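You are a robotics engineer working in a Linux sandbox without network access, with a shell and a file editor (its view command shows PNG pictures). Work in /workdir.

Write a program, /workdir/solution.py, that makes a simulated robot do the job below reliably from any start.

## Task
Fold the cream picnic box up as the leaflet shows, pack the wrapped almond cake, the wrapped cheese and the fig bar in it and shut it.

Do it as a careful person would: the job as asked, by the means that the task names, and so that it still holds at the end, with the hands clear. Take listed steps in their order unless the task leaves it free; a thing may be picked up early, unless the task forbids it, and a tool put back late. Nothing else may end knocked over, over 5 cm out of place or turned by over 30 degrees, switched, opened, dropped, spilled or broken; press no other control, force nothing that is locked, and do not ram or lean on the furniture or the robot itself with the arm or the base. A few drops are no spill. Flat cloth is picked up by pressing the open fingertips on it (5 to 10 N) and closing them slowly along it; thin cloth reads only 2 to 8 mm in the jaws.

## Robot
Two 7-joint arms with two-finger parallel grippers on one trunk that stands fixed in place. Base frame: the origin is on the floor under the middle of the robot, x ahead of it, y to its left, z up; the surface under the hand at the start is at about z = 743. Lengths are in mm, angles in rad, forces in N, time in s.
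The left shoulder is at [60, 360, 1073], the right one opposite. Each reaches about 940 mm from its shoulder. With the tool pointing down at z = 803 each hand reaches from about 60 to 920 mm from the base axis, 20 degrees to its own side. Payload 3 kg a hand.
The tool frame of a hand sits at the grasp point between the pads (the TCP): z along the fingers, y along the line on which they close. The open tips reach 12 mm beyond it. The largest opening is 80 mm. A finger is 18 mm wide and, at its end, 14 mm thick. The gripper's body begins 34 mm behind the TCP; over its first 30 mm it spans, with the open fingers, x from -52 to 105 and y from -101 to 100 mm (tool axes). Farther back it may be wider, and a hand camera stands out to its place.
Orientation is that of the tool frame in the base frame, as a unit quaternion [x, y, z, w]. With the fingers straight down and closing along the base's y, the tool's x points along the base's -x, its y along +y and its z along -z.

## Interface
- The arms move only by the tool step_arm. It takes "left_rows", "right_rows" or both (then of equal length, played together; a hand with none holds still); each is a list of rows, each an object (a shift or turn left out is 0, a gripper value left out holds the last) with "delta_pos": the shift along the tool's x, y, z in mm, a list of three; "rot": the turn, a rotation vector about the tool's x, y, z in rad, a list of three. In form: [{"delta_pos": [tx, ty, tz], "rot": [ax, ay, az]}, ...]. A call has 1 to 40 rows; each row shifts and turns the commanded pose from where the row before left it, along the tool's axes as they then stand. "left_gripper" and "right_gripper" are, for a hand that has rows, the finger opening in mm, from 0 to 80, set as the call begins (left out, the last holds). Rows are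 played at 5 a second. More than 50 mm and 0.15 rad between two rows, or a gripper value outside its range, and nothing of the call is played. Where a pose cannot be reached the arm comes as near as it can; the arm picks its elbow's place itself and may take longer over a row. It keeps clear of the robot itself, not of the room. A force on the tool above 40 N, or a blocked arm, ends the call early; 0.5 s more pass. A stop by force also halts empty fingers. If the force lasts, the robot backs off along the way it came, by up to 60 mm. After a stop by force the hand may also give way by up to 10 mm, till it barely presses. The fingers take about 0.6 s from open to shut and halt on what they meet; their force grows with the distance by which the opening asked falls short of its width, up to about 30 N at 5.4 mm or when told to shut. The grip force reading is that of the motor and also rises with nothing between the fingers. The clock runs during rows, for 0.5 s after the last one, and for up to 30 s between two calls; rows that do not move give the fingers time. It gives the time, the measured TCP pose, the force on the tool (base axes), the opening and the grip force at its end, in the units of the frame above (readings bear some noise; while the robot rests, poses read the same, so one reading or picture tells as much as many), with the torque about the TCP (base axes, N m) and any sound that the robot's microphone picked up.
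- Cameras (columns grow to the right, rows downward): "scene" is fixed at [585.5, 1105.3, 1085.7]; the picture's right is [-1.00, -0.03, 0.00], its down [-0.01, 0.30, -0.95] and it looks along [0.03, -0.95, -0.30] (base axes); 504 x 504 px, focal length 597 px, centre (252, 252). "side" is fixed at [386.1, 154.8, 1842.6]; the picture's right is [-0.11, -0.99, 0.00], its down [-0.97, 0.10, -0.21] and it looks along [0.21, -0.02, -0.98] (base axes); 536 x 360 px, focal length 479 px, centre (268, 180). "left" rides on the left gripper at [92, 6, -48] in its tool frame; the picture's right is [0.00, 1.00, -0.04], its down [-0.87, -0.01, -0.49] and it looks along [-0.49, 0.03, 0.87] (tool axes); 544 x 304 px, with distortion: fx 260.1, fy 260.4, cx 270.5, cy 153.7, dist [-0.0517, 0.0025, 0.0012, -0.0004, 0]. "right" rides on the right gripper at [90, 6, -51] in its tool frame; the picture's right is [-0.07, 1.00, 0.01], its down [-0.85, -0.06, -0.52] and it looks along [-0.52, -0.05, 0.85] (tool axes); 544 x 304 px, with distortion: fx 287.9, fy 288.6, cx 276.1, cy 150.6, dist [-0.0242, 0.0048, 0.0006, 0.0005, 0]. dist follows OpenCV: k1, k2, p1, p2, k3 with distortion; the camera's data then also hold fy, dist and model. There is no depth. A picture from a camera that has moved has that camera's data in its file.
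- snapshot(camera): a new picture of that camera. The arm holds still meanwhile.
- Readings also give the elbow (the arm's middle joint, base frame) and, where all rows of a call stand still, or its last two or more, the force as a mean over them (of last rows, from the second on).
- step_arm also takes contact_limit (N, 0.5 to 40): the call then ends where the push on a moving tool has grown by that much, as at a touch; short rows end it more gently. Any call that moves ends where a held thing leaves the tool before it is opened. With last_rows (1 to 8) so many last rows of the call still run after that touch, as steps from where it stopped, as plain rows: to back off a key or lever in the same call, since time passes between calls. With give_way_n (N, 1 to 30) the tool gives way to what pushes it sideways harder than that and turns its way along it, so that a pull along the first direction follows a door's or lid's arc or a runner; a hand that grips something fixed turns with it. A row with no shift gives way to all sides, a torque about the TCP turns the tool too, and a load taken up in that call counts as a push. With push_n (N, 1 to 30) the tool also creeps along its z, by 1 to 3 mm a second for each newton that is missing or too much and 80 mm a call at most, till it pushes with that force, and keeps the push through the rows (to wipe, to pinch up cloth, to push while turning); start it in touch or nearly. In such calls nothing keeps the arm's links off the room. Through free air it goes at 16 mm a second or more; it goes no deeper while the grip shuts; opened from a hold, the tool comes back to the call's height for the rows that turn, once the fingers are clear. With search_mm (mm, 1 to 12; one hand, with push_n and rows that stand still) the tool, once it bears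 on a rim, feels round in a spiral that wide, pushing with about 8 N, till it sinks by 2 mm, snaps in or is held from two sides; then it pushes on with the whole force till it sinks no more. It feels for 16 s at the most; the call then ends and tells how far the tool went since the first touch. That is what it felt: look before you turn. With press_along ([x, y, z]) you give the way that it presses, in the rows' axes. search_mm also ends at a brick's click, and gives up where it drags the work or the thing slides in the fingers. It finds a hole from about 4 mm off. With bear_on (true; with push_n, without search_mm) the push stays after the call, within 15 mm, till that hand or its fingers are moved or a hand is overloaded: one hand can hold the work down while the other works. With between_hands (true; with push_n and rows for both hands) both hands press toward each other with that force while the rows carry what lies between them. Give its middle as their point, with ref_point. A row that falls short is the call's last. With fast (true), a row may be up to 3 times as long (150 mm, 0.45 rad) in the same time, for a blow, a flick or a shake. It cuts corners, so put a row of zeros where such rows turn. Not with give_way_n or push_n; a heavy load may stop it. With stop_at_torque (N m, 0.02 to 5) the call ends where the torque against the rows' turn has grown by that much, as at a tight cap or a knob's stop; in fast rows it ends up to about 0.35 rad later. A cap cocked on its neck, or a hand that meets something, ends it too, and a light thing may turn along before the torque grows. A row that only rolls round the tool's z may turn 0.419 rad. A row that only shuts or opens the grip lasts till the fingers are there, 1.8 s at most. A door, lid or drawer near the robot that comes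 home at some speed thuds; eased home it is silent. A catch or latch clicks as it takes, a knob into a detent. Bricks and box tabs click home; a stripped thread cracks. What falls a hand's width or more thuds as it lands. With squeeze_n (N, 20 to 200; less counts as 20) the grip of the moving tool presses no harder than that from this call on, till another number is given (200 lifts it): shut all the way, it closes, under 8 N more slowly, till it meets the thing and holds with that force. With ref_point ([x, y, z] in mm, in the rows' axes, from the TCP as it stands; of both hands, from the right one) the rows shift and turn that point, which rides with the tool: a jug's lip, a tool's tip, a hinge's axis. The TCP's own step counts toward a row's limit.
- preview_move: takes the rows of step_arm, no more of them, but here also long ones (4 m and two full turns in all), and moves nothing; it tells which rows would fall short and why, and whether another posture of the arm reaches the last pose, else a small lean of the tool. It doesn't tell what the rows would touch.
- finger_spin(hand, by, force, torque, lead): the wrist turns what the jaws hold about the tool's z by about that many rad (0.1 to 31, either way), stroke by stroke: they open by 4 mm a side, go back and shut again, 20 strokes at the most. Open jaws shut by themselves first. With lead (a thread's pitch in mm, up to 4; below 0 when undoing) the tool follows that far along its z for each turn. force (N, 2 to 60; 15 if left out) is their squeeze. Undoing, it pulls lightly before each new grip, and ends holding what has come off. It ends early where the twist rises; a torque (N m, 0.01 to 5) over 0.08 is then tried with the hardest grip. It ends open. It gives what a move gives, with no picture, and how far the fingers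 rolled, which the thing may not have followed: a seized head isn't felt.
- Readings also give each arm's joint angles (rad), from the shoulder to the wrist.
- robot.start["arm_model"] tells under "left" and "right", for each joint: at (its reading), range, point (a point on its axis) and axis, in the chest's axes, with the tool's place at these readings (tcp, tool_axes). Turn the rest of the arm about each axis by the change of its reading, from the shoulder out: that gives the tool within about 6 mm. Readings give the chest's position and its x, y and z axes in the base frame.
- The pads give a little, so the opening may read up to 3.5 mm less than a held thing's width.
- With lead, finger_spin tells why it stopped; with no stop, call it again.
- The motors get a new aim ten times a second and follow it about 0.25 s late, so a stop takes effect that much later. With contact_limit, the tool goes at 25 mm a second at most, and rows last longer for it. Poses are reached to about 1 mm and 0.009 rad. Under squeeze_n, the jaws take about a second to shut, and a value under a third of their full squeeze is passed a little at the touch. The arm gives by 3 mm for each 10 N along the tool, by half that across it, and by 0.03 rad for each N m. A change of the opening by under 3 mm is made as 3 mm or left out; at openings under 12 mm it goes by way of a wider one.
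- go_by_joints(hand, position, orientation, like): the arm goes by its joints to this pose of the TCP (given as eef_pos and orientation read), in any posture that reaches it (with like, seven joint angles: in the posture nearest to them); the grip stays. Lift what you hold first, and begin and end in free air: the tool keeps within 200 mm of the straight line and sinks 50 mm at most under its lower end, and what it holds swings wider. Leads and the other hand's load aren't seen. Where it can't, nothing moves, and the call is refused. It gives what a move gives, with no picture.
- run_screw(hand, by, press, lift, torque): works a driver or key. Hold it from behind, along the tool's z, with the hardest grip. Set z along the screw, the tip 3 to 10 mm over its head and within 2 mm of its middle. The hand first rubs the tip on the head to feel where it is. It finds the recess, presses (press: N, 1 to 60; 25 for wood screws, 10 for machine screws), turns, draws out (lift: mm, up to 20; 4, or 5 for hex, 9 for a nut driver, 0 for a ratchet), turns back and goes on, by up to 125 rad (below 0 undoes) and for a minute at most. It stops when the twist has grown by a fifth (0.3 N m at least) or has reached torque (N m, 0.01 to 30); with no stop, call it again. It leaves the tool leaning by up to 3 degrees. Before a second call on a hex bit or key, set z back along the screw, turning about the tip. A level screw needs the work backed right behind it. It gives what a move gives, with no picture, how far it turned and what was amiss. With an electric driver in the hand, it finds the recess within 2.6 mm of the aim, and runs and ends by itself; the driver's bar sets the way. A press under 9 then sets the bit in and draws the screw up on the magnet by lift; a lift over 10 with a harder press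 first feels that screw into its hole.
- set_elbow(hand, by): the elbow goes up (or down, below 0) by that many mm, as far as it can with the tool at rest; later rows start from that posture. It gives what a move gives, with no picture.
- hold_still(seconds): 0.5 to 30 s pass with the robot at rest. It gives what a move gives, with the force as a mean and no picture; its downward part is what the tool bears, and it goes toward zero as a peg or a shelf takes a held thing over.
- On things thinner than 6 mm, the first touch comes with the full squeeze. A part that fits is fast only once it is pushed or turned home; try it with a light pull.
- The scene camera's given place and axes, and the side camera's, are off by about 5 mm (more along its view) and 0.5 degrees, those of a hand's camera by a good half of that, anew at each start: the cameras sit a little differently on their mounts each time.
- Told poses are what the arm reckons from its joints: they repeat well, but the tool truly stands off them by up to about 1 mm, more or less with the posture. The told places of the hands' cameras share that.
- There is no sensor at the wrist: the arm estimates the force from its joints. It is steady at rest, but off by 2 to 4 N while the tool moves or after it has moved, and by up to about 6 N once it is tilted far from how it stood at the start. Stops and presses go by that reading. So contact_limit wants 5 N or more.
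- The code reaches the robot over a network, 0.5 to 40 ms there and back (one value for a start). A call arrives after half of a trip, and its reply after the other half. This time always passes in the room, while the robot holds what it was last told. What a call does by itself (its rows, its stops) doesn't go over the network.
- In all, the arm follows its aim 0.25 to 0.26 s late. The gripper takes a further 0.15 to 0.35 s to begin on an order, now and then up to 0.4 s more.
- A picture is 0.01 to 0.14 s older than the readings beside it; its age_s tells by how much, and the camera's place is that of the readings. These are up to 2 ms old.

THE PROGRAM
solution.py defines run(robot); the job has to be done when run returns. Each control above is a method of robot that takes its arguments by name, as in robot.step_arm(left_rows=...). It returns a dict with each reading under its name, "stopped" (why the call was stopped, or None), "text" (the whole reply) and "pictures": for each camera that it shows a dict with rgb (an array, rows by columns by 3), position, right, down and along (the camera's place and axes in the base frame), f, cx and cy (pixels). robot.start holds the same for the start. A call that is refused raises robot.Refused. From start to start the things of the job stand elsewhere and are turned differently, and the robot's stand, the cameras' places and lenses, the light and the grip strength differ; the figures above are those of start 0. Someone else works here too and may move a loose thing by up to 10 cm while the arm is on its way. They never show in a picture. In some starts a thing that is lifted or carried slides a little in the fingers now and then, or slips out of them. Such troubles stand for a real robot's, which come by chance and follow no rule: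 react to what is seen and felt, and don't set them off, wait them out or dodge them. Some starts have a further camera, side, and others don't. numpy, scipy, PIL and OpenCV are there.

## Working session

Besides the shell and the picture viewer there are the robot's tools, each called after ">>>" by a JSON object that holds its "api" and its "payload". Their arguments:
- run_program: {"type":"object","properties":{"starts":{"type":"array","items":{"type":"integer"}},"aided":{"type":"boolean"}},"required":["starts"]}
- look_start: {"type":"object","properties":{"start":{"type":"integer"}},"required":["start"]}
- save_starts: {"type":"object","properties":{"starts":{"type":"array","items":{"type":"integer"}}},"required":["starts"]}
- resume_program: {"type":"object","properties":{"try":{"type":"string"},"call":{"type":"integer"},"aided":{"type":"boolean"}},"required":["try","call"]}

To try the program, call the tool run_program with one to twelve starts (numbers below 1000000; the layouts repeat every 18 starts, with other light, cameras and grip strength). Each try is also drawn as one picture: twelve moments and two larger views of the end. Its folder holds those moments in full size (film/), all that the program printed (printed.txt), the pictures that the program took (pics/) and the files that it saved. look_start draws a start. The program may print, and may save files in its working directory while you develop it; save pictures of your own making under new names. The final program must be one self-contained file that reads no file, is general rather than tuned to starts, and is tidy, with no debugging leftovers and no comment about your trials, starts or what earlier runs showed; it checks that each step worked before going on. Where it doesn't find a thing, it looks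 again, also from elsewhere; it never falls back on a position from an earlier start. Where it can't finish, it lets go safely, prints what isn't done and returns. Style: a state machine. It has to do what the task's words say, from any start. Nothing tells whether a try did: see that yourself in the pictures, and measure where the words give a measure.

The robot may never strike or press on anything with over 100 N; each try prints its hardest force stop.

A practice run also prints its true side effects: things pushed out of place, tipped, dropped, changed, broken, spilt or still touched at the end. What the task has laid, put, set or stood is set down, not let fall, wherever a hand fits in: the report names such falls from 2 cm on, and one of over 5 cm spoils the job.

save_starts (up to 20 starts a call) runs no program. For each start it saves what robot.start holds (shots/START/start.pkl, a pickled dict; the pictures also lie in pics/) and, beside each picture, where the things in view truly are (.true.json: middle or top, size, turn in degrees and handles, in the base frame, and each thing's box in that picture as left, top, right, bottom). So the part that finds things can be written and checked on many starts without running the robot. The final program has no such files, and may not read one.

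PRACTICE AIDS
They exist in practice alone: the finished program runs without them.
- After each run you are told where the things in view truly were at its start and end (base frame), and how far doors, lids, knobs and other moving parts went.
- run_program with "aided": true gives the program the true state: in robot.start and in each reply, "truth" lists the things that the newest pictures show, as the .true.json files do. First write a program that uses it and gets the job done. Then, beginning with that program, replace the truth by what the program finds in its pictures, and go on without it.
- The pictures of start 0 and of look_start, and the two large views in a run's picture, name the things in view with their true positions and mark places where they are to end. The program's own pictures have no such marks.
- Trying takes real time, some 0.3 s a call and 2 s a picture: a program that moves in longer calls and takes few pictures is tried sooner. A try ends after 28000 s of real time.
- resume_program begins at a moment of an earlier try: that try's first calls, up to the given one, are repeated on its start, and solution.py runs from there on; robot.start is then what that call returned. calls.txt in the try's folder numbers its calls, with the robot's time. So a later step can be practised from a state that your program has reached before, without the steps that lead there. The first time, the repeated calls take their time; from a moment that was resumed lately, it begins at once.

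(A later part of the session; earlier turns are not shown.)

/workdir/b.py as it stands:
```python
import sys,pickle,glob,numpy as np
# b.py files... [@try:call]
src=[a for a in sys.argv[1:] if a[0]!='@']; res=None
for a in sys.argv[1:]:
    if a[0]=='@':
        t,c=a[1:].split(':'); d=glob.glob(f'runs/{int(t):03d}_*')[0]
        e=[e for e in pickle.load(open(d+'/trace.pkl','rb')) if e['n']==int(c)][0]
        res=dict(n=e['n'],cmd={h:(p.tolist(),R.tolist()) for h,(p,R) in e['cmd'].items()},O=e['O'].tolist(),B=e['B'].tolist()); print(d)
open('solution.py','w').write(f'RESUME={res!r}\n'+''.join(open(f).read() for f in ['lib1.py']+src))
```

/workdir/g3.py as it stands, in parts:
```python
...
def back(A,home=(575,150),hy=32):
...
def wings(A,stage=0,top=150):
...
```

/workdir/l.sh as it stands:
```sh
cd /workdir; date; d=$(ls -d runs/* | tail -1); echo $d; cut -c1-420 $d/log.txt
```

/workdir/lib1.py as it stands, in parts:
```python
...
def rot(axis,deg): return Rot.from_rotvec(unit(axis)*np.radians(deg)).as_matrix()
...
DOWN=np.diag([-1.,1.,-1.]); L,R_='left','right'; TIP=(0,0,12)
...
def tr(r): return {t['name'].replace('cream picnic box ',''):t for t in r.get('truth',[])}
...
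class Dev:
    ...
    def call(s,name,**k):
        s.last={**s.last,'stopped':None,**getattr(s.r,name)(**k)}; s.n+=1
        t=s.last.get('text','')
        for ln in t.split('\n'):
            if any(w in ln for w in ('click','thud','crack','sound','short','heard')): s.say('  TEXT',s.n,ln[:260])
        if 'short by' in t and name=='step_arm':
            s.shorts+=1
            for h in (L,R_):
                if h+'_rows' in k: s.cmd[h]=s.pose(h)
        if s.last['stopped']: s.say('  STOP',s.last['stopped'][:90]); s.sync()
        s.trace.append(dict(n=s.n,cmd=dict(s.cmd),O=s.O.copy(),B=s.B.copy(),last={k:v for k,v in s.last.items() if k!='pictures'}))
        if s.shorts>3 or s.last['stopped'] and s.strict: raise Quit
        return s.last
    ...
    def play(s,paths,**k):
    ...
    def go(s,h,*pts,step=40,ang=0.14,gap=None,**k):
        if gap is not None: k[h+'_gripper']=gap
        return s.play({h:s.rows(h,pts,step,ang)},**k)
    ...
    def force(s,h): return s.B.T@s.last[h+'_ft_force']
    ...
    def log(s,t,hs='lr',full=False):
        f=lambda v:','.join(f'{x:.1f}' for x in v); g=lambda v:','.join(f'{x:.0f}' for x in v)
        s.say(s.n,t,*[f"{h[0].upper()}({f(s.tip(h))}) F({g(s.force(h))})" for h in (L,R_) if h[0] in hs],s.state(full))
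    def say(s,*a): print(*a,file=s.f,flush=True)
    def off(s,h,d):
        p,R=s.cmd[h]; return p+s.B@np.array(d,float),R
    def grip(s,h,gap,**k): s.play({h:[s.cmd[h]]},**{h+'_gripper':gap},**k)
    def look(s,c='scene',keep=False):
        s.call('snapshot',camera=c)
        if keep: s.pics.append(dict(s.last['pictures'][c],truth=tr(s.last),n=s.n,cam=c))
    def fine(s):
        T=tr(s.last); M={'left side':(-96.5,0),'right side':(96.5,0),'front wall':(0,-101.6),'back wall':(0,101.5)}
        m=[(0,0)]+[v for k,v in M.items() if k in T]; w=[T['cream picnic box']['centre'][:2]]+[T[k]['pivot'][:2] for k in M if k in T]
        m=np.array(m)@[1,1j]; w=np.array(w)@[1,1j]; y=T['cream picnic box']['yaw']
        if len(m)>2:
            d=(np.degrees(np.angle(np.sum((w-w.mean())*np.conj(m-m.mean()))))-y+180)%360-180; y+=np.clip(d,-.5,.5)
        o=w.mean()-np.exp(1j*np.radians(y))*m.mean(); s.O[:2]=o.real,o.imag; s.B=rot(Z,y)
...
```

```bash
cd /workdir; sh l.sh
```

```text
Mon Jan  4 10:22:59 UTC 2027
runs/046_start12
132 buckle L(136.6,257.9,0.7) F(21,1,-0) R(-135.9,256.8,0.7) F(-25,-3,2) L=89 R=89 LB=92 RB=94 T=81 I=98 B=24 Lid=-5 LW=12 RW=11 Fl=54 box=[571,157,778]/32/19
133 N27 L(135.9,257.7,0.4) F(24,1,1) R(-135.4,257.2,0.8) F(-29,-3,2) Lid=-3 LW=15 RW=14 box=[569,158,782]/32/21
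134 arc24 L(131.9,257.2,6.1) F(20,3,3) R(-131.4,257.0,7.9) F(-21,-2,0) B=25 Lid=0 LW=30 RW=26 box=[567,159,788]/32/25
135 arc32 L(128.4,256.6,10.9) F(13,2,2) R(-127.8,256.0,13.0) F(-15,-2,2) LW=38 RW=33 box=[568,159,788]/32/25
136 arc47 L(120.3,255.9,20.0) F(7,1,1) R(-118.9,255.7,21.5) F(-9,-1,-1) LW=54 RW=49 box=[568,158,788]/32/25
137 arc62 L(111.6,255.9,26.0) F(5,0,-0) R(-110.5,255.1,26.8) F(-8,-1,-0) LW=68 RW=62
138 130 L(73.1,255.6,24.6) F(4,3,6) R(-72.6,256.0,25.2) F(-5,0,4) LW=133 RW=133 box=[570,159,788]/32/25
140 held L(66.3,255.6,16.4) F(6,-1,4) R(-65.4,255.7,16.9) F(-5,-0,4) LW=154 RW=153 box=[570,158,788]/32/25
141 back L(83.7,255.5,32.3) F(1,-1,-0) R(-82.8,254.5,31.2) F(-1,0,0) LW=110 RW=108
142 up L(84.4,233.0,86.8) F(-1,-1,-2) R(-82.5,232.5,85.9) F(-1,-0,-1) B=24 Lid=-2 LW=104 RW=103 box=[577,151,759]/32/8
144 rel L=89 R=89 RF=90 LB=92 RB=94 T=81 B=26 Lid=-2 LW=89 RW=89 Fl=54 box=[577,150,745]/32/0
```

```bash
cd /workdir
cat > h1.py <<'EOF'
def pack(A):
    P=A.P; A.pt={L:TIP,R_:TIP}
    A.go(L,P(100,330,260)); A.go(R_,P(-100,-100,200),gap=80); A.look()
    T=tr(A.last)
    for name,(x,y,w) in (('fig bar',(0,-44,0)),('wrapped almond cake',(-34,32,90)),('wrapped cheese',(38,32,90))):
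        t=T[name]; c=np.array(t['centre'],float); A.say(name,t['size'],t['yaw']); yaw=(t['yaw']+20)%180-20
        R=rot(Z,yaw)@DOWN; zb=c[2]-t['size'][2]/2; wd=min(t['size'][:2])
        W=lambda z:(np.array([c[0],c[1],zb+z+12]),R)
        A.go(R_,W(110),W(40),gap=min(80,wd+24)); A.go(R_,W(7),step=10); f0=A.force(R_)
        A.grip(R_,0,squeeze_n=20); A.log(f"grip {A.last['right_finger_gap']} {A.last['right_gripper_force']}",'r')
        A.go(R_,W(100),P(x,y,110,rot(Z,w)),P(x,y,30,rot(Z,w)),step=25); A.go(R_,P(x,y,11,rot(Z,w)),step=6); A.log(f"down {A.last['right_finger_gap']}",'r')
        A.grip(R_,A.last['right_finger_gap']+9); A.go(R_,P(x,y,120,rot(Z,w)),step=20)
    A.go(R_,P(0,-200,150,rot(Z,90)),squeeze_n=200)
def shut(A,stage=0):
    P=A.P; A.pt={L:(0,40,12),R_:(8.6,0,12)}
    def face(lam,s,off=0):
        B=min(90,lam-np.interp(lam,(24,98),(-2,8))); return np.array([0,101.5,1.5])+rot(X,B)@(0,50.9,0)+rot(X,lam)@(0,s,-1.5-off)
    def hook(lam,s=173,t=None):
        if t is None: t=np.interp(lam,(24,90,120,150),(58,10,10,36))
        return P(*face(lam,s,20*max(0,np.tan(np.radians(90-lam-t))) if lam<90 else 0),rot(X,-t),(0,40,12))
    def press(lam,s,t): return P(*face(lam,s),rot(X,-t),(0,-40,12))
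    def stop(y,z,t=50): return P(0,y,z,rot(X,t)@rot(Z,-90),(8.6,0,12))
    def stop(y,z,t=50): return P(0,y,z,rot(X,t)@rot(Z,270),(8.6,0,12))
    if stage<1:
        A.go(R_,P(0,-200,150,rot(Z,180)),P(0,-200,150,rot(Z,270)),stop(-150,90),stop(-125,42),gap=60); A.go(R_,stop(-104.5,42),step=8); A.log('stop','r')
        A.go(L,P(0,400,260,rot(X,-30)),hook(17,260,58),gap=80); A.go(L,hook(17,173,58),step=20); A.log('under','l')
        for a,b in ((20,60),(64,98),(100,120),(123,150)):
            A.go(L,*[hook(l) for l in np.linspace(a,b,10)]); A.log(f'hook{b}')
    if stage<2:
        A.go(L,hook(150,95,36),hook(150,90,27),step=10); A.log('slid','l')
        A.pt[L]=(0,-40,12)
        A.go(L,press(150,70,27),step=10); A.log('slid','l')
    def cage(lam,s=70,sink=0):
        p=face(lam,s,-sink); return P(*p,rot(X,-np.degrees(np.arccos((103.5-p[1])/80))),(0,-40,12))
    def tuck(lam,fl):
        h=face(lam,193.1,-1.5); p=h+rot(X,lam+fl)@(0,min(30,h[2]-71),-1.5); return stop(p[1],p[2])
    A.go(L,cage(150),cage(156),cage(161),step=4,ang=.05); A.log('cage','l')
    A.go(R_,stop(-140,45),stop(-140,115),tuck(161,35),step=20)
    A.go(R_,*[tuck(161,f) for f in range(42,103,6)]); A.log('tuck')
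    for l in (165,168,171):
        A.play({L:[cage(a) for a in (l-2,l-1,l)],R_:[tuck(a,102) for a in (l-2,l-1,l)]}); A.log(f'in{l}')
    A.go(R_,stop(-110,75),stop(-110,110),step=8)
    A.go(L,*[cage(a) for a in range(172,180)]); A.log('shut')
    A.pt[R_]=(-8.6,0,12); top=lambda z:P(0,-78,z,rot(X,40)@rot(Z,270),(-8.6,0,12))
    A.go(R_,top(95),top(66),step=10); A.go(R_,top(52),step=2); A.call('hold_still',seconds=4); A.log('pressed')
    A.go(L,A.off(L,(0,10,10)),A.off(L,(0,80,150)),step=15); A.go(R_,top(70),top(170),step=15); A.call('hold_still',seconds=10); A.look(); A.log('end','',True)
def main(A,P):
    A.fine(); pack(A); shut(A)
EOF
python3 b.py h1.py @46:144
```

```text
runs/046_start12
```

>>> {"api": "resume_program", "payload": {"try": "046_start12", "call": 144, "aided": true}}

```text
start 12: the program ran to its end; ended at 411 s after 38 calls; force stops 0; side effects: wj cake broken; wj box lid is still touched; wrapped almond cake was let fall 4 cm into its place; picture: runs/047_start12/film.png
truly, at the start (base frame, mm): cream picnic box middle [651.0, 251.0, 745.0], turned 10.0 degrees; wrapped almond cake middle [603.0, -173.0, 765.0], turned -34.0 degrees; cream picnic box inside top [651.0, 253.0, 747.0], turned 10.0 degrees; wrapped cheese middle [654.0, -97.0, 763.0], turned -88.0 degrees; fig bar middle [735.0, -69.0, 764.0], turned 129.0 degrees; cream picnic box left side middle [531.0, 231.0, 745.0], turned to 0.0 degrees (shut 90.0, open 0.0); picnic serving board middle [671.0, -119.0, 749.0], turned 133.0 degrees; cream picnic box left back ear middle [510.0, 356.0, 745.0], turned to 0.0 degrees (shut 90.0, open 0.0); cream picnic box back wall middle [630.0, 377.0, 745.0], turned to -0.0 degrees (shut 90.0, open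 0.0); cream picnic box left front ear middle [552.0, 105.0, 745.0], turned to -0.0 degrees (shut 90.0, open 0.0); cream picnic box front wall middle [672.0, 126.0, 745.0], turned to -0.0 degrees (shut 90.0, open 0.0); cream picnic box left lid wing middle [498.0, 482.0, 745.0], turned to 0.0 degrees (shut 90.0, open 0.0); cream picnic box right side middle [772.0, 272.0, 745.0], turned to 0.0 degrees (shut 90.0, open 0.0); cream picnic box lid middle [610.0, 497.0, 745.0], turned to 0.0 degrees (shut 90.0, open 0.0); cream picnic box right back ear middle [750.0, 397.0, 745.0], turned to 0.0 degrees (shut 90.0, open 0.0); cream picnic box wall top middle [677.0, 97.0, 745.0], turned to -0.0 degrees (shut 90.0, open 0.0)
truly, at the end (base frame, mm): cream picnic box middle [583.0, 140.0, 745.0], turned 32.0 degrees; wrapped almond cake middle [534.0, 150.0, 757.0], turned -58.0 degrees; cream picnic box inside top [582.0, 141.0, 747.0], turned 32.0 degrees; wrapped cheese middle [599.0, 188.0, 755.0], turned -56.0 degrees; fig bar middle [604.0, 104.0, 756.0], turned 32.0 degrees; cream picnic box back wall middle [529.0, 225.0, 771.0], turned to 90.6 degrees (shut 90.0, open 0.0); cream picnic box right back ear middle [590.0, 258.0, 771.0], turned to 94.0 degrees (shut 90.0, open 0.0); cream picnic box lid middle [576.0, 151.0, 835.0], turned to 65.5 degrees (shut 90.0, open 0.0); cream picnic box left back ear middle [473.0, 185.0, 771.0], turned to 91.9 degrees (shut 90.0, open 0.0); cream picnic box lid flap middle [633.0, 62.0, 862.0], turned to 58.7 degrees (shut 90.0, open 0.0); cream picnic box right lid wing middle [661.0, 190.0, 818.0], turned to 88.6 degrees (shut 90.0, open 0.0); cream picnic box left lid wing middle [504.0, 92.0, 818.0], turned to 88.9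 degrees (shut 90.0, open 0.0); cream picnic box right side middle [665.0, 192.0, 771.0], turned to 88.8 degrees (shut 90.0, open 0.0); cream picnic box left side middle [501.0, 88.0, 771.0], turned to 88.8 degrees (shut 90.0, open 0.0); cream picnic box wall top middle [636.0, 57.0, 797.0], turned to 80.6 degrees (shut 90.0, open 0.0); cream picnic box front wall middle [638.0, 54.0, 771.0], turned to 89.5 degrees (shut 90.0, open 0.0)
truly, parts that move: cream picnic box left side turns from 90 (shut) to 0 (open) degrees: 0 at the start, 0 to 88.8 on the way, 88.8 at the end; cream picnic box left back ear turns from 90 (shut) to 0 (open) degrees: 0 at the start, 0 to 92.1 on the way, 91.9 at the end; cream picnic box back wall turns from 90 (shut) to 0 (open) degrees: -0 at the start, -0 to 90.6 on the way, 90.6 at the end; cream picnic box left front ear turns from 90 (shut) to 0 (open) degrees: -0 at the start, -0 to -0 on the way, -0 at the end; cream picnic box front wall turns from 90 (shut) to 0 (open) degrees: -0 at the start, -0 to 89.5 on the way, 89.5 at the end; cream picnic box left lid wing turns from 90 (shut) to 0 (open) degrees: 0 at the start, 0 to 153.6 on the way, 88.9 at the end; cream picnic box right side turns from 90 (shut) to 0 (open) degrees: 0 at the start, 0 to 88.8 on the way, 88.8 at the end; cream picnic box lid turns from 90 (shut) to 0 (open) degrees: 0 at the start, -5.6 to 65.6 on the way, 65.5 at the end
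```

```bash
cd /workdir; sh l.sh
```

```text
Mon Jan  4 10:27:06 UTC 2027
runs/047_start12
fig bar [95.0, 30.0, 18.0] 129.0
150 grip 27.0 14.8 R(17.0,-268.3,16.9) F(0,1,-1) L=89 R=89 RF=90 F=90 T=81 I=98 Lid=-2 LW=89 RW=89 Fl=54 box=[577,150,745]/32/0
152 down 25.6 R(0.8,-42.8,10.6) F(-1,-0,-0) LB=92 RB=94 B=26
wrapped almond cake [91.0, 53.0, 21.0] -34.0
157 grip 39.1 16.1 R(-147.7,-285.4,21.9) F(2,0,7) 
159 down 30.8 R(-32.7,32.9,14.1) F(-3,-1,6) 
wrapped cheese [72.0, 44.0, 17.0] -88.0
164 grip 43.9 16.9 R(-66.0,-248.6,17.6) F(0,-1,0) 
166 down 43.9 R(39.2,33.0,11.6) F(0,-0,0) 
  TEXT 170 right hand out of reach, approached as far as the arm can: row 21 (row 21: joint 7 at its end (1 is at the shoulder); short by 0.0 mm and 0.14 rad)
  TEXT 171 right hand out of reach, approached as far as the arm can: row 1 (row 1: joint 7 at its end (1 is at the shoulder); short by 7.0 mm and 0.052 rad)
171 stop R(6.1,-191.4,149.4) F(0,-2,-1) 
173 under L(-1.3,318.2,63.2) F(1,3,8) B=25 Fl=66 box=[580,146,745]/32/0
174 hook60 L(-0.5,217.2,194.0) F(0,2,5) R(6.0,-191.3,148.9) F(-2,-0,-1) B=57 Lid=2 Fl=59
175 hook98 L(-0.1,78.9,224.8) F(-1,2,2) R(6.1,-191.3,148.9) F(-0,-0,-1) B=90 Lid=7
176 hook120 L(-0.2,17.2,202.8) F(0,1,3) R(6.1,-191.4,148.9) F(0,-1,-2) Lid=27 box=[582,143,745]/32/0
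177 hook150 L(0.5,-46.6,141.1) F(2,1,5) R(6.0,-191.6,148.9) F(1,-1,-1) Lid=58 box=[583,141,745]/32/0
178 slid L(0.2,25.8,98.6) F(1,1,5) Lid=59
179 slid L(0.1,42.7,89.2) F(1,-0,6) Lid=57 box=[582,142,745]/32/0
180 cage L(0.1,36.6,77.8) F(-0,4,7) B=91 Lid=66 box=[583,140,745]/32/0
  TEXT 181 right hand out of reach, approached as far as the arm can: row 1 (row 1: joint 7 at its end (1 is at the shoulder); short by 15.0 mm and 0.122 rad)
  TEXT 182 right hand out of reach, approached as far as the arm can: row 1 (row 1: joint 7 at its end (1 is at the shoulder); short by 12.0 mm and 0.122 rad)
182 quit L(0.1,36.6,77.8) F(-0,4,6) R(6.1,-191.5,148.9) F(0,-0,-1) 
```

```bash
cd /workdir
python3 - <<'EOF'
s=open('h1.py').read()
s=s.replace("    def stop(y,z,t=50): return P(0,y,z,rot(X,t)@rot(Z,270),(8.6,0,12))\n","").replace("rot(Z,270)","rot(Z,-90)").replace("P(0,-200,150,rot(Z,180))","P(0,-200,150)")
a=s.index("        A.grip(R_,0,squeeze_n=20)"); b=s.index("        A.go(R_,W(100)")
s=s[:a]+"""        o=[]
        for d in (9,6,3,1,0,-1,-2,-3,-4,-5):
            if d<3: A.grip(R_,wd+d+4.5)
            A.grip(R_,wd+d); o.append((d,round(A.last['right_finger_gap']-wd,1),A.last['right_gripper_force']))
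            if o[-1][2]>5 and d<1: break
        A.call('hold_still',seconds=2); A.say(o,A.last['right_finger_gap'],A.last['right_gripper_force'])
"""+s[b:]
s=s.replace("""down {A.last['right_finger_gap']}""","""down {A.last['right_finger_gap']} {A.last['right_gripper_force']}""")
open('h1.py','w').write(s)
EOF
python3 b.py h1.py @46:144
```

```text
runs/046_start12
```

>>> {"api": "resume_program", "payload": {"try": "046_start12", "call": 144, "aided": true}}

```text
start 12: the program ran to its end; ended at 347 s after 14 calls; force stops 0; side effects: none; picture: runs/048_start12/film.png
truly, at the start (base frame, mm): cream picnic box middle [651.0, 251.0, 745.0], turned 10.0 degrees; wrapped almond cake middle [603.0, -173.0, 765.0], turned -34.0 degrees; cream picnic box inside top [651.0, 253.0, 747.0], turned 10.0 degrees; wrapped cheese middle [654.0, -97.0, 763.0], turned -88.0 degrees; fig bar middle [735.0, -69.0, 764.0], turned 129.0 degrees; cream picnic box left side middle [531.0, 231.0, 745.0], turned to 0.0 degrees (shut 90.0, open 0.0); picnic serving board middle [671.0, -119.0, 749.0], turned 133.0 degrees; cream picnic box left back ear middle [510.0, 356.0, 745.0], turned to 0.0 degrees (shut 90.0, open 0.0); cream picnic box back wall middle [630.0, 377.0, 745.0], turned to -0.0 degrees (shut 90.0, open 0.0); cream picnic box left front ear middle [552.0, 105.0, 745.0], turned to -0.0 degrees (shut 90.0, open 0.0); cream picnic box front wall middle [672.0, 126.0, 745.0], turned to -0.0 degrees (shut 90.0, open 0.0); cream picnic box left lid wing middle [498.0, 482.0, 745.0], turned to 0.0 degrees (shut 90.0, open 0.0); cream picnic box right side middle [772.0, 272.0, 745.0], turned to 0.0 degrees (shut 90.0, open 0.0); cream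 picnic box lid middle [610.0, 497.0, 745.0], turned to 0.0 degrees (shut 90.0, open 0.0); cream picnic box right back ear middle [750.0, 397.0, 745.0], turned to 0.0 degrees (shut 90.0, open 0.0); cream picnic box wall top middle [677.0, 97.0, 745.0], turned to -0.0 degrees (shut 90.0, open 0.0)
truly, at the end (base frame, mm): cream picnic box middle [577.0, 150.0, 745.0], turned 32.0 degrees; wrapped almond cake middle [603.0, -173.0, 765.0], turned -34.0 degrees; cream picnic box inside top [576.0, 151.0, 747.0], turned 32.0 degrees; wrapped cheese middle [654.0, -97.0, 763.0], turned -88.0 degrees; fig bar middle [736.0, -69.0, 764.0], turned 129.0 degrees; picnic serving board middle [671.0, -119.0, 749.0], turned 133.0 degrees; cream picnic box wall top middle [630.0, 66.0, 797.0], turned to 80.6 degrees (shut 90.0, open 0.0); cream picnic box inner wall middle [628.0, 70.0, 772.0], turned to 98.5 degrees (shut 90.0, open 0.0); cream picnic box right front ear middle [687.0, 103.0, 771.0], turned to 89.6 degrees (shut 90.0, open 0.0); cream picnic box lid flap middle [402.0, 426.0, 869.0], turned to 54.2 degrees (shut 90.0, open 0.0); cream picnic box right lid wing middle [532.0, 393.0, 828.0], turned to 88.6 degrees (shut 90.0, open 0.0); cream picnic box lid middle [451.0, 348.0, 808.0], turned to -1.8 degrees (shut 90.0, open 0.0); cream picnic box right side middle [659.0, 202.0, 771.0], turned to 88.8 degrees (shut 90.0, open 0.0); cream picnic box left lid wing middle [376.0, 294.0, 828.0], turned to 89.0 degrees (shut 90.0, open 0.0); cream picnic box left side middle [495.0, 98.0, 771.0], turned to 88.8 degrees (shut 90.0, open 0.0); cream picnic box right back ear middle [584.0, 268.0, 771.0], turned to 94.0 degrees (shut 90.0, open 0.0)
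truly, parts that move: cream picnic box left side turns from 90 (shut) to 0 (open) degrees: 0 at the start, 0 to 88.8 on the way, 88.8 at the end; cream picnic box left back ear turns from 90 (shut) to 0 (open) degrees: 0 at the start, 0 to 91.9 on the way, 91.9 at the end; cream picnic box back wall turns from 90 (shut) to 0 (open) degrees: -0 at the start, -0 to 26.4 on the way, 26.4 at the end; cream picnic box left front ear turns from 90 (shut) to 0 (open) degrees: -0 at the start, -0 to -0 on the way, -0 at the end; cream picnic box front wall turns from 90 (shut) to 0 (open) degrees: -0 at the start, -0 to -0 on the way, -0 at the end; cream picnic box left lid wing turns from 90 (shut) to 0 (open) degrees: 0 at the start, 0 to 89 on the way, 89 at the end; cream picnic box right side turns from 90 (shut) to 0 (open) degrees: 0 at the start, 0 to 88.8 on the way, 88.8 at the end; cream picnic box lid turns from 90 (shut) to 0 (open) degrees: 0 at the start, -1.8 to 0 on the way, -1.8 at the end
```

```bash
cd /workdir; sh l.sh
```

```text
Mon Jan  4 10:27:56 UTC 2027
runs/048_start12
fig bar [95.0, 30.0, 18.0] 129.0
  STOP stopped in row 1 (right hand): the held thing left the tool; the commanded pose is now the
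158 quit L(99.6,330.6,261.5) F(-2,1,2) R(16.9,-268.5,17.9) F(-1,-0,0) L=89 R=89 RF=90 RB=94 T=81 I=98 Lid=-2 LW=89 RW=89 Fl=54 box=[577,150,745]/32/0
```

```bash
cd /workdir && sed -i "s/if s.shorts>3 or s.last\['stopped'\] and s.strict: raise Quit/if s.shorts>2 or s.last['stopped'] and s.strict and 'held thing' not in s.last['stopped']: raise Quit/; s/s.say('  STOP',s.last\['stopped'\]\[:90\])/s.say('  STOP',s.n,s.last['stopped'][11:85].split(';')[0])/" lib1.py && python3 b.py h1.py @46:144
```

```text
runs/046_start12
```

>>> {"api": "resume_program", "payload": {"try": "046_start12", "call": 144, "aided": true}}

```text
start 12: the program ran to its end; ended at 370 s after 27 calls; force stops 1, the hardest at 40 N; side effects: wj figs broken; wj cheese is still touched; picture: runs/049_start12/film.png
truly, at the start (base frame, mm): cream picnic box middle [651.0, 251.0, 745.0], turned 10.0 degrees; wrapped almond cake middle [603.0, -173.0, 765.0], turned -34.0 degrees; cream picnic box inside top [651.0, 253.0, 747.0], turned 10.0 degrees; wrapped cheese middle [654.0, -97.0, 763.0], turned -88.0 degrees; fig bar middle [735.0, -69.0, 764.0], turned 129.0 degrees; cream picnic box left side middle [531.0, 231.0, 745.0], turned to 0.0 degrees (shut 90.0, open 0.0); picnic serving board middle [671.0, -119.0, 749.0], turned 133.0 degrees; cream picnic box left back ear middle [510.0, 356.0, 745.0], turned to 0.0 degrees (shut 90.0, open 0.0); cream picnic box back wall middle [630.0, 377.0, 745.0], turned to -0.0 degrees (shut 90.0, open 0.0); cream picnic box left front ear middle [552.0, 105.0, 745.0], turned to -0.0 degrees (shut 90.0, open 0.0); cream picnic box front wall middle [672.0, 126.0, 745.0], turned to -0.0 degrees (shut 90.0, open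 0.0); cream picnic box left lid wing middle [498.0, 482.0, 745.0], turned to 0.0 degrees (shut 90.0, open 0.0); cream picnic box right side middle [772.0, 272.0, 745.0], turned to 0.0 degrees (shut 90.0, open 0.0); cream picnic box lid middle [610.0, 497.0, 745.0], turned to 0.0 degrees (shut 90.0, open 0.0); cream picnic box right back ear middle [750.0, 397.0, 745.0], turned to 0.0 degrees (shut 90.0, open 0.0); cream picnic box wall top middle [677.0, 97.0, 745.0], turned to -0.0 degrees (shut 90.0, open 0.0)
truly, at the end (base frame, mm): cream picnic box middle [577.0, 150.0, 745.0], turned 32.0 degrees; wrapped almond cake middle [603.0, -173.0, 765.0], turned -34.0 degrees; cream picnic box inside top [576.0, 151.0, 747.0], turned 32.0 degrees; wrapped cheese middle [654.0, -97.0, 763.0], turned -88.0 degrees; fig bar middle [600.0, 113.0, 756.0], turned 32.0 degrees; picnic serving board middle [671.0, -119.0, 749.0], turned 133.0 degrees; cream picnic box lid flap middle [402.0, 426.0, 869.0], turned to 54.2 degrees (shut 90.0, open 0.0); cream picnic box right lid wing middle [532.0, 393.0, 828.0], turned to 88.6 degrees (shut 90.0, open 0.0); cream picnic box front wall middle [632.0, 64.0, 771.0], turned to 89.5 degrees (shut 90.0, open 0.0); cream picnic box wall top middle [630.0, 66.0, 797.0], turned to 80.6 degrees (shut 90.0, open 0.0); cream picnic box inner wall middle [628.0, 70.0, 772.0], turned to 98.5 degrees (shut 90.0, open 0.0); cream picnic box lid middle [451.0, 348.0, 808.0], turned to -1.8 degrees (shut 90.0, open 0.0); cream picnic box left lid wing middle [376.0, 294.0, 828.0], turned to 88.9 degrees (shut 90.0, open 0.0); cream picnic box right front ear middle [687.0, 103.0, 771.0], turned to 89.6 degrees (shut 90.0, open 0.0); cream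 picnic box left side middle [495.0, 98.0, 771.0], turned to 88.8 degrees (shut 90.0, open 0.0); cream picnic box right back ear middle [584.0, 268.0, 771.0], turned to 94.0 degrees (shut 90.0, open 0.0)
truly, parts that move: cream picnic box left side turns from 90 (shut) to 0 (open) degrees: 0 at the start, 0 to 88.8 on the way, 88.8 at the end; cream picnic box left back ear turns from 90 (shut) to 0 (open) degrees: 0 at the start, 0 to 91.9 on the way, 91.9 at the end; cream picnic box back wall turns from 90 (shut) to 0 (open) degrees: -0 at the start, -0 to 26.4 on the way, 26.4 at the end; cream picnic box left front ear turns from 90 (shut) to 0 (open) degrees: -0 at the start, -0 to -0 on the way, -0 at the end; cream picnic box front wall turns from 90 (shut) to 0 (open) degrees: -0 at the start, -0 to 89.5 on the way, 89.5 at the end; cream picnic box left lid wing turns from 90 (shut) to 0 (open) degrees: 0 at the start, 0 to 89 on the way, 88.9 at the end; cream picnic box right side turns from 90 (shut) to 0 (open) degrees: 0 at the start, 0 to 88.8 on the way, 88.8 at the end; cream picnic box lid turns from 90 (shut) to 0 (open) degrees: 0 at the start, -1.8 to 0 on the way, -1.8 at the end
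```

```bash
cd /workdir; sh l.sh
```

```text
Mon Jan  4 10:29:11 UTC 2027
runs/049_start12
fig bar [95.0, 30.0, 18.0] 129.0
[(9, 8.6, 0.1), (6, 5.5, 0.0), (3, 2.7, 0.0), (1, 0.6, 0.0), (0, 0.0, 1.2), (-1, -1.1, 0.0), (-2, -2.3, 0.1), (-3, -2.6, 2.2), (-4, -5.9, 23.1)] 23.2 20.0
167 down 23.2 20.4 R(1.0,-43.3,10.5) F(0,-1,1) L=89 R=89 RF=90 LB=92 RB=94 T=81 I=98 B=26 RW=89 Fl=54 box=[577,150,745]/32/0
wrapped almond cake [91.0, 53.0, 21.0] -34.0
  STOP 171 row 4 (right hand): the force on the tool passed its limit at 40 N (the re
171 quit L(99.7,330.7,261.2) F(-1,0,-0) R(-149.7,-286.6,27.8) F(-0,1,-1) Lid=-2 LW=89
```

```bash
cd /workdir && cat > t12.py <<'EOF'
def main(A,P):
    A.fine(); A.pt={L:TIP,R_:TIP}
    A.go(L,P(100,330,260)); A.go(R_,P(-100,-100,200),gap=80); A.look()
    T=tr(A.last); say=A.say; A.say=lambda *a:None
    for name,dx in (('fig bar',0),('wrapped almond cake',0),('wrapped cheese',0)):
        t=T[name]; c=np.array(t['centre'],float); say(name,t['size'],t['yaw']); yaw=(t['yaw']+20)%180-20
        R=rot(Z,yaw)@DOWN; zb=c[2]-t['size'][2]/2; wd=min(t['size'][:2])
        W=lambda z:(np.array([c[0],c[1],zb+z+12]),R)
        A.go(R_,W(110),W(40),gap=min(80,wd+8)); A.go(R_,W(7),step=10)
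        o=[]
        for d in np.arange(1.5,-12,-.5):
            A.grip(R_,wd+d+4.5); A.grip(R_,wd+d); o.append(f"{d}:{A.last['right_finger_gap']-wd:.1f}/{A.last['right_gripper_force']}")
            if A.last['right_gripper_force']>.6:
                A.call('hold_still',seconds=2); o[-1]+=f"({A.last['right_finger_gap']-wd:.1f}/{A.last['right_gripper_force']})"
            if A.last['right_gripper_force']>9: break
        say(*o,A.last['t']); say(A.last['text'][:600])
        A.grip(R_,wd+8); A.go(R_,W(100))
EOF
python3 b.py t12.py @46:144
```

```text
runs/046_start12
```

>>> {"api": "resume_program", "payload": {"try": "046_start12", "call": 144, "aided": true}}

```text
start 12: the program ran to its end; ended at 563 s after 156 calls; force stops 0; side effects: wj cake broken; wj figs broken; picture: runs/050_start12/film.png
truly, at the start (base frame, mm): cream picnic box middle [651.0, 251.0, 745.0], turned 10.0 degrees; wrapped almond cake middle [603.0, -173.0, 765.0], turned -34.0 degrees; cream picnic box inside top [651.0, 253.0, 747.0], turned 10.0 degrees; wrapped cheese middle [654.0, -97.0, 763.0], turned -88.0 degrees; fig bar middle [735.0, -69.0, 764.0], turned 129.0 degrees; cream picnic box left side middle [531.0, 231.0, 745.0], turned to 0.0 degrees (shut 90.0, open 0.0); picnic serving board middle [671.0, -119.0, 749.0], turned 133.0 degrees; cream picnic box left back ear middle [510.0, 356.0, 745.0], turned to 0.0 degrees (shut 90.0, open 0.0); cream picnic box back wall middle [630.0, 377.0, 745.0], turned to -0.0 degrees (shut 90.0, open 0.0); cream picnic box left front ear middle [552.0, 105.0, 745.0], turned to -0.0 degrees (shut 90.0, open 0.0); cream picnic box front wall middle [672.0, 126.0, 745.0], turned to -0.0 degrees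 (shut 90.0, open 0.0); cream picnic box left lid wing middle [498.0, 482.0, 745.0], turned to 0.0 degrees (shut 90.0, open 0.0); cream picnic box right side middle [772.0, 272.0, 745.0], turned to 0.0 degrees (shut 90.0, open 0.0); cream picnic box lid middle [610.0, 497.0, 745.0], turned to 0.0 degrees (shut 90.0, open 0.0); cream picnic box right back ear middle [750.0, 397.0, 745.0], turned to 0.0 degrees (shut 90.0, open 0.0); cream picnic box wall top middle [677.0, 97.0, 745.0], turned to -0.0 degrees (shut 90.0, open 0.0)
truly, at the end (base frame, mm): cream picnic box middle [577.0, 150.0, 745.0], turned 32.0 degrees; wrapped almond cake middle [603.0, -173.0, 765.0], turned -34.0 degrees; cream picnic box inside top [576.0, 151.0, 747.0], turned 32.0 degrees; wrapped cheese middle [654.0, -97.0, 763.0], turned -88.0 degrees; fig bar middle [736.0, -69.0, 764.0], turned 129.0 degrees; picnic serving board middle [671.0, -119.0, 749.0], turned 133.0 degrees; cream picnic box lid flap middle [402.0, 426.0, 869.0], turned to 54.2 degrees (shut 90.0, open 0.0); cream picnic box wall top middle [630.0, 66.0, 797.0], turned to 80.6 degrees (shut 90.0, open 0.0); cream picnic box front wall middle [632.0, 64.0, 771.0], turned to 89.5 degrees (shut 90.0, open 0.0); cream picnic box inner wall middle [628.0, 70.0, 772.0], turned to 98.5 degrees (shut 90.0, open 0.0); cream picnic box right lid wing middle [532.0, 393.0, 828.0], turned to 88.6 degrees (shut 90.0, open 0.0); cream picnic box right front ear middle [687.0, 103.0, 771.0], turned to 89.6 degrees (shut 90.0, open 0.0); cream picnic box lid middle [451.0, 348.0, 808.0], turned to -1.8 degrees (shut 90.0, open 0.0); cream picnic box left side middle [495.0, 98.0, 771.0], turned to 88.8 degrees (shut 90.0, open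 0.0); cream picnic box left lid wing middle [376.0, 294.0, 828.0], turned to 89.0 degrees (shut 90.0, open 0.0); cream picnic box right side middle [659.0, 202.0, 771.0], turned to 88.8 degrees (shut 90.0, open 0.0)
truly, parts that move: cream picnic box left side turns from 90 (shut) to 0 (open) degrees: 0 at the start, 0 to 88.8 on the way, 88.8 at the end; cream picnic box left back ear turns from 90 (shut) to 0 (open) degrees: 0 at the start, 0 to 91.9 on the way, 91.9 at the end; cream picnic box back wall turns from 90 (shut) to 0 (open) degrees: -0 at the start, -0 to 26.4 on the way, 26.4 at the end; cream picnic box left front ear turns from 90 (shut) to 0 (open) degrees: -0 at the start, -0 to -0 on the way, -0 at the end; cream picnic box front wall turns from 90 (shut) to 0 (open) degrees: -0 at the start, -0 to 89.5 on the way, 89.5 at the end; cream picnic box left lid wing turns from 90 (shut) to 0 (open) degrees: 0 at the start, 0 to 89 on the way, 89 at the end; cream picnic box right side turns from 90 (shut) to 0 (open) degrees: 0 at the start, 0 to 88.8 on the way, 88.8 at the end; cream picnic box lid turns from 90 (shut) to 0 (open) degrees: 0 at the start, -1.8 to 0 on the way, -1.8 at the end
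```

```bash
cd /workdir; d=$(ls -d runs/* | tail -1); grep -E "^(fig|wrapped|1.5)" $d/log.txt
```

```text
fig bar [95.0, 30.0, 18.0] 129.0
1.5:1.5/0.4 1.0:0.6/0.1 0.5:0.6/0.0 0.0:0.2/1.7(0.4/1.9) -0.5:0.2/3.0(0.2/2.2) -1.0:-4.7/18.3(-1.3/0.0) -1.5:-1.3/0.1 -2.0:-2.3/0.0 -2.5:-2.3/0.1 -3.0:-2.4/2.2(-2.4/2.8) -3.5:-3.8/4.8(-3.8/4.5) -4.0:-6.6/21.2(-4.0/0.1) -4.5:-4.0/0.1 -5.0:-5.7/5.2(-5.7/5.3) -5.5:-4.7/3.2(-4.7/2.4) -6.0:-8.0/22.0(-8.1/22.5) 394.8
wrapped almond cake [91.0, 53.0, 21.0] -34.0
1.5:1.7/0.0 1.0:1.0/0.2 0.5:1.0/0.1 0.0:0.0/0.8(0.0/0.7) -0.5:-0.6/1.1(-0.6/1.0) -1.0:-2.6/1.3(-2.5/1.8) -1.5:-2.6/1.2(-2.5/2.0) -2.0:-1.9/2.3(-2.1/1.7) -2.5:-2.3/1.1(-2.3/0.8) -3.0:-2.5/2.0(-2.5/1.6) -3.5:-3.0/1.9(-2.8/2.2) -4.0:-4.9/2.4(-3.4/2.1) -4.5:5.3/0.0 -5.0:-6.5/3.4(-6.5/3.3) -5.5:-11.6/11.8(-4.7/3.0) -6.0:-7.6/3.0(-7.6/2.9) -6.5:-8.2/4.0(-5.7/1.5) -7.0:-7.0/1.1(-6.5/3.2) -7.5:-13.3/11.5(-6.5/3.7) -8.0:-13.9/11.6(-6.8/3.1) -8.5:-10.4/4.2(-8.4/3.4) -9.0:-9.9/1.8(-9.5/3.2) -9.5:-9.5/3.2(-9.5/3.6) -10.0:-12.1/1.2(-10.4/3.7) -10.5:-11.6/5.3(-11.8/5.1) -11.0:-13.1/7.7(-10.4/3.5) -11.5:-12.1/2.4(-11.8/3.4) 519.9
wrapped cheese [72.0, 44.0, 17.0] -88.0
1.5:1.2/0.0 1.0:1.2/0.2 0.5:0.5/0.5 0.0:0.5/0.2 -0.5:0.3/2.0(0.3/2.8) -1.0:0.1/6.5(0.1/6.0) -1.5:0.1/5.9(0.1/5.9) -2.0:-0.1/7.9(-0.1/8.2) -2.5:-0.1/11.4(-0.1/11.2) 559.9
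```

```bash
cd /workdir
python3 - <<'EOF'
s=open('h1.py').read()
a=s.index("        o=[]"); b=s.index("        A.go(R_,W(100)")
s=s[:a]+"""        o=[]
        for d in np.arange(1.2,-5,-1 if 'cake' in name else -.45):
            A.grip(R_,wd+d+4.5); A.grip(R_,wd+d); o.append(f"{d:.1f}:{A.last['right_finger_gap']-wd:.1f}/{A.last['right_gripper_force']}")
            if A.last['right_gripper_force']>1.3: break
        A.say(*o)
"""+s[b:]
s=s.replace("wd+24","wd+9")
open('h1.py','w').write(s)
EOF
python3 b.py h1.py @46:144
```

```text
runs/046_start12
```

>>> {"api": "resume_program", "payload": {"try": "046_start12", "call": 144, "aided": true}}

```text
start 12: the program ran to its end; ended at 468 s after 69 calls; force stops 0; side effects: none; picture: runs/051_start12/film.png
truly, at the start (base frame, mm): cream picnic box middle [651.0, 251.0, 745.0], turned 10.0 degrees; wrapped almond cake middle [603.0, -173.0, 765.0], turned -34.0 degrees; cream picnic box inside top [651.0, 253.0, 747.0], turned 10.0 degrees; wrapped cheese middle [654.0, -97.0, 763.0], turned -88.0 degrees; fig bar middle [735.0, -69.0, 764.0], turned 129.0 degrees; cream picnic box left side middle [531.0, 231.0, 745.0], turned to 0.0 degrees (shut 90.0, open 0.0); picnic serving board middle [671.0, -119.0, 749.0], turned 133.0 degrees; cream picnic box left back ear middle [510.0, 356.0, 745.0], turned to 0.0 degrees (shut 90.0, open 0.0); cream picnic box back wall middle [630.0, 377.0, 745.0], turned to -0.0 degrees (shut 90.0, open 0.0); cream picnic box left front ear middle [552.0, 105.0, 745.0], turned to -0.0 degrees (shut 90.0, open 0.0); cream picnic box front wall middle [672.0, 126.0, 745.0], turned to -0.0 degrees (shut 90.0, open 0.0); cream picnic box left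 lid wing middle [498.0, 482.0, 745.0], turned to 0.0 degrees (shut 90.0, open 0.0); cream picnic box right side middle [772.0, 272.0, 745.0], turned to 0.0 degrees (shut 90.0, open 0.0); cream picnic box lid middle [610.0, 497.0, 745.0], turned to 0.0 degrees (shut 90.0, open 0.0); cream picnic box right back ear middle [750.0, 397.0, 745.0], turned to 0.0 degrees (shut 90.0, open 0.0); cream picnic box wall top middle [677.0, 97.0, 745.0], turned to -0.0 degrees (shut 90.0, open 0.0)
truly, at the end (base frame, mm): cream picnic box middle [576.0, 149.0, 745.0], turned 32.0 degrees; wrapped almond cake middle [530.0, 158.0, 757.0], turned -58.0 degrees; cream picnic box inside top [576.0, 150.0, 747.0], turned 32.0 degrees; wrapped cheese middle [591.0, 197.0, 755.0], turned -57.0 degrees; fig bar middle [736.0, -68.0, 764.0], turned 129.0 degrees; cream picnic box wall top middle [629.0, 66.0, 797.0], turned to 80.6 degrees (shut 90.0, open 0.0); cream picnic box lid flap middle [625.0, 73.0, 772.0], turned to 86.5 degrees (shut 90.0, open 0.0); cream picnic box inner wall middle [627.0, 69.0, 772.0], turned to 98.5 degrees (shut 90.0, open 0.0); cream picnic box lid middle [573.0, 155.0, 795.0], turned to 93.2 degrees (shut 90.0, open 0.0); cream picnic box front wall middle [631.0, 63.0, 771.0], turned to 89.5 degrees (shut 90.0, open 0.0); cream picnic box back wall middle [521.0, 236.0, 771.0], turned to 87.6 degrees (shut 90.0, open 0.0); cream picnic box right back ear middle [581.0, 269.0, 771.0], turned to 89.7 degrees (shut 90.0, open 0.0); cream picnic box left back ear middle [466.0, 196.0, 771.0], turned to 89.7 degrees (shut 90.0, open 0.0); cream picnic box right lid wing middle [653.0, 202.0, 774.0], turned to 88.5 degrees (shut 90.0, open 0.0); cream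 picnic box left lid wing middle [496.0, 103.0, 774.0], turned to 88.8 degrees (shut 90.0, open 0.0); cream picnic box right side middle [658.0, 201.0, 771.0], turned to 89.4 degrees (shut 90.0, open 0.0)
truly, parts that move: cream picnic box left side turns from 90 (shut) to 0 (open) degrees: 0 at the start, 0 to 89.4 on the way, 89.4 at the end; cream picnic box left back ear turns from 90 (shut) to 0 (open) degrees: 0 at the start, 0 to 91.9 on the way, 89.7 at the end; cream picnic box back wall turns from 90 (shut) to 0 (open) degrees: -0 at the start, -0 to 90.6 on the way, 87.6 at the end; cream picnic box left front ear turns from 90 (shut) to 0 (open) degrees: -0 at the start, -0 to -0 on the way, -0 at the end; cream picnic box front wall turns from 90 (shut) to 0 (open) degrees: -0 at the start, -0 to 89.5 on the way, 89.5 at the end; cream picnic box left lid wing turns from 90 (shut) to 0 (open) degrees: 0 at the start, 0 to 89 on the way, 88.8 at the end; cream picnic box right side turns from 90 (shut) to 0 (open) degrees: 0 at the start, 0 to 89.4 on the way, 89.4 at the end; cream picnic box lid turns from 90 (shut) to 0 (open) degrees: 0 at the start, -1.9 to 93.2 on the way, 93.2 at the end
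```

```bash
cd /workdir; sh l.sh
```

```text
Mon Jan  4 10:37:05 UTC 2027
runs/051_start12
fig bar [95.0, 30.0, 18.0] 129.0
1.2:1.5/0.4 0.8:0.6/0.1 0.3:0.6/0.0 -0.1:0.2/1.7
159 down 29.6 0.1 R(0.6,-43.2,10.7) F(-1,-1,0) L=89 R=89 RF=90 LB=92 RB=94 T=81 I=98 B=26 RW=89 Fl=54 box=[577,150,745]/32/0
wrapped almond cake [91.0, 53.0, 21.0] -34.0
1.2:1.5/0.2 0.2:0.8/0.4 -0.8:-2.3/1.8
171 down 50.7 2.0 R(-33.4,32.5,11.9) F(0,0,2) Lid=-2
wrapped cheese [72.0, 44.0, 17.0] -88.0
1.2:0.8/0.0 0.8:0.8/0.1 0.3:0.8/0.0 -0.1:0.3/1.4
185 down 44.3 1.8 R(38.6,33.1,11.7) F(-1,-1,0) 
190 stop R(1.1,-104.1,41.6) F(0,-2,-0) 
192 under L(-0.5,318.1,63.2) F(1,3,7) B=25 LW=89 Fl=71 box=[577,149,745]/32/0
193 hook60 L(-0.3,218.5,193.8) F(0,2,6) R(1.1,-104.1,42.3) F(1,-1,1) B=58 Lid=2 RW=88 Fl=59 box=[577,150,745]/32/0
194 hook98 L(0.4,80.1,224.5) F(1,2,3) R(1.0,-104.0,42.4) F(1,-1,1) B=90 Lid=7
195 hook120 L(-0.1,17.2,203.3) F(-2,1,3) R(1.1,-104.3,42.4) F(0,-1,1) B=91 Lid=29 box=[577,149,745]/32/0
196 hook150 L(1.0,-43.6,142.4) F(-1,11,10) R(1.8,-110.6,43.0) F(0,-9,-3) B=89 Lid=61 Fl=35 box=[577,150,745]/32/0
197 slid L(-0.0,25.5,98.9) F(1,0,4) RB=90 B=90 Lid=62 Fl=46 box=[572,157,745]/32/0
198 slid L(0.2,42.6,89.4) F(1,2,6) LB=90 B=89 Lid=63 Fl=47
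199 cage L(0.4,36.4,77.4) F(0,0,7) B=90 Lid=70 box=[576,149,745]/32/0
201 tuck L(0.4,37.7,76.4) F(1,4,3) R(1.3,-88.3,86.4) F(0,-6,2) LB=89 RB=89 B=86 Lid=81 Fl=83 box=[576,150,745]/32/0
202 in165 L(0.4,36.0,72.4) F(2,4,7) R(1.4,-89.2,73.0) F(-1,-3,2) Lid=79 Fl=93 box=[576,149,745]/32/0
203 in168 L(0.6,34.9,69.2) F(2,5,8) R(1.6,-89.2,71.5) F(-0,-4,2) Lid=82
204 in171 L(0.4,33.7,66.2) F(1,3,6) R(1.4,-89.9,70.9) F(1,-2,1) B=87 Lid=84 Fl=91
206 shut L(0.3,32.1,55.4) F(1,2,7) R(1.2,-109.3,110.4) F(-0,-0,-2) LB=90 RB=90 B=88 Lid=92 Fl=88
209 pressed L(0.3,32.2,54.9) F(1,2,4) R(1.5,-77.8,52.4) F(1,-2,1) Lid=93 Fl=87
213 end L=89 R=89 LB=90 RB=90 T=81 I=98 B=88 Lid=93 LW=89 RW=88 Fl=86 box=[576,149,745]/32/0
```

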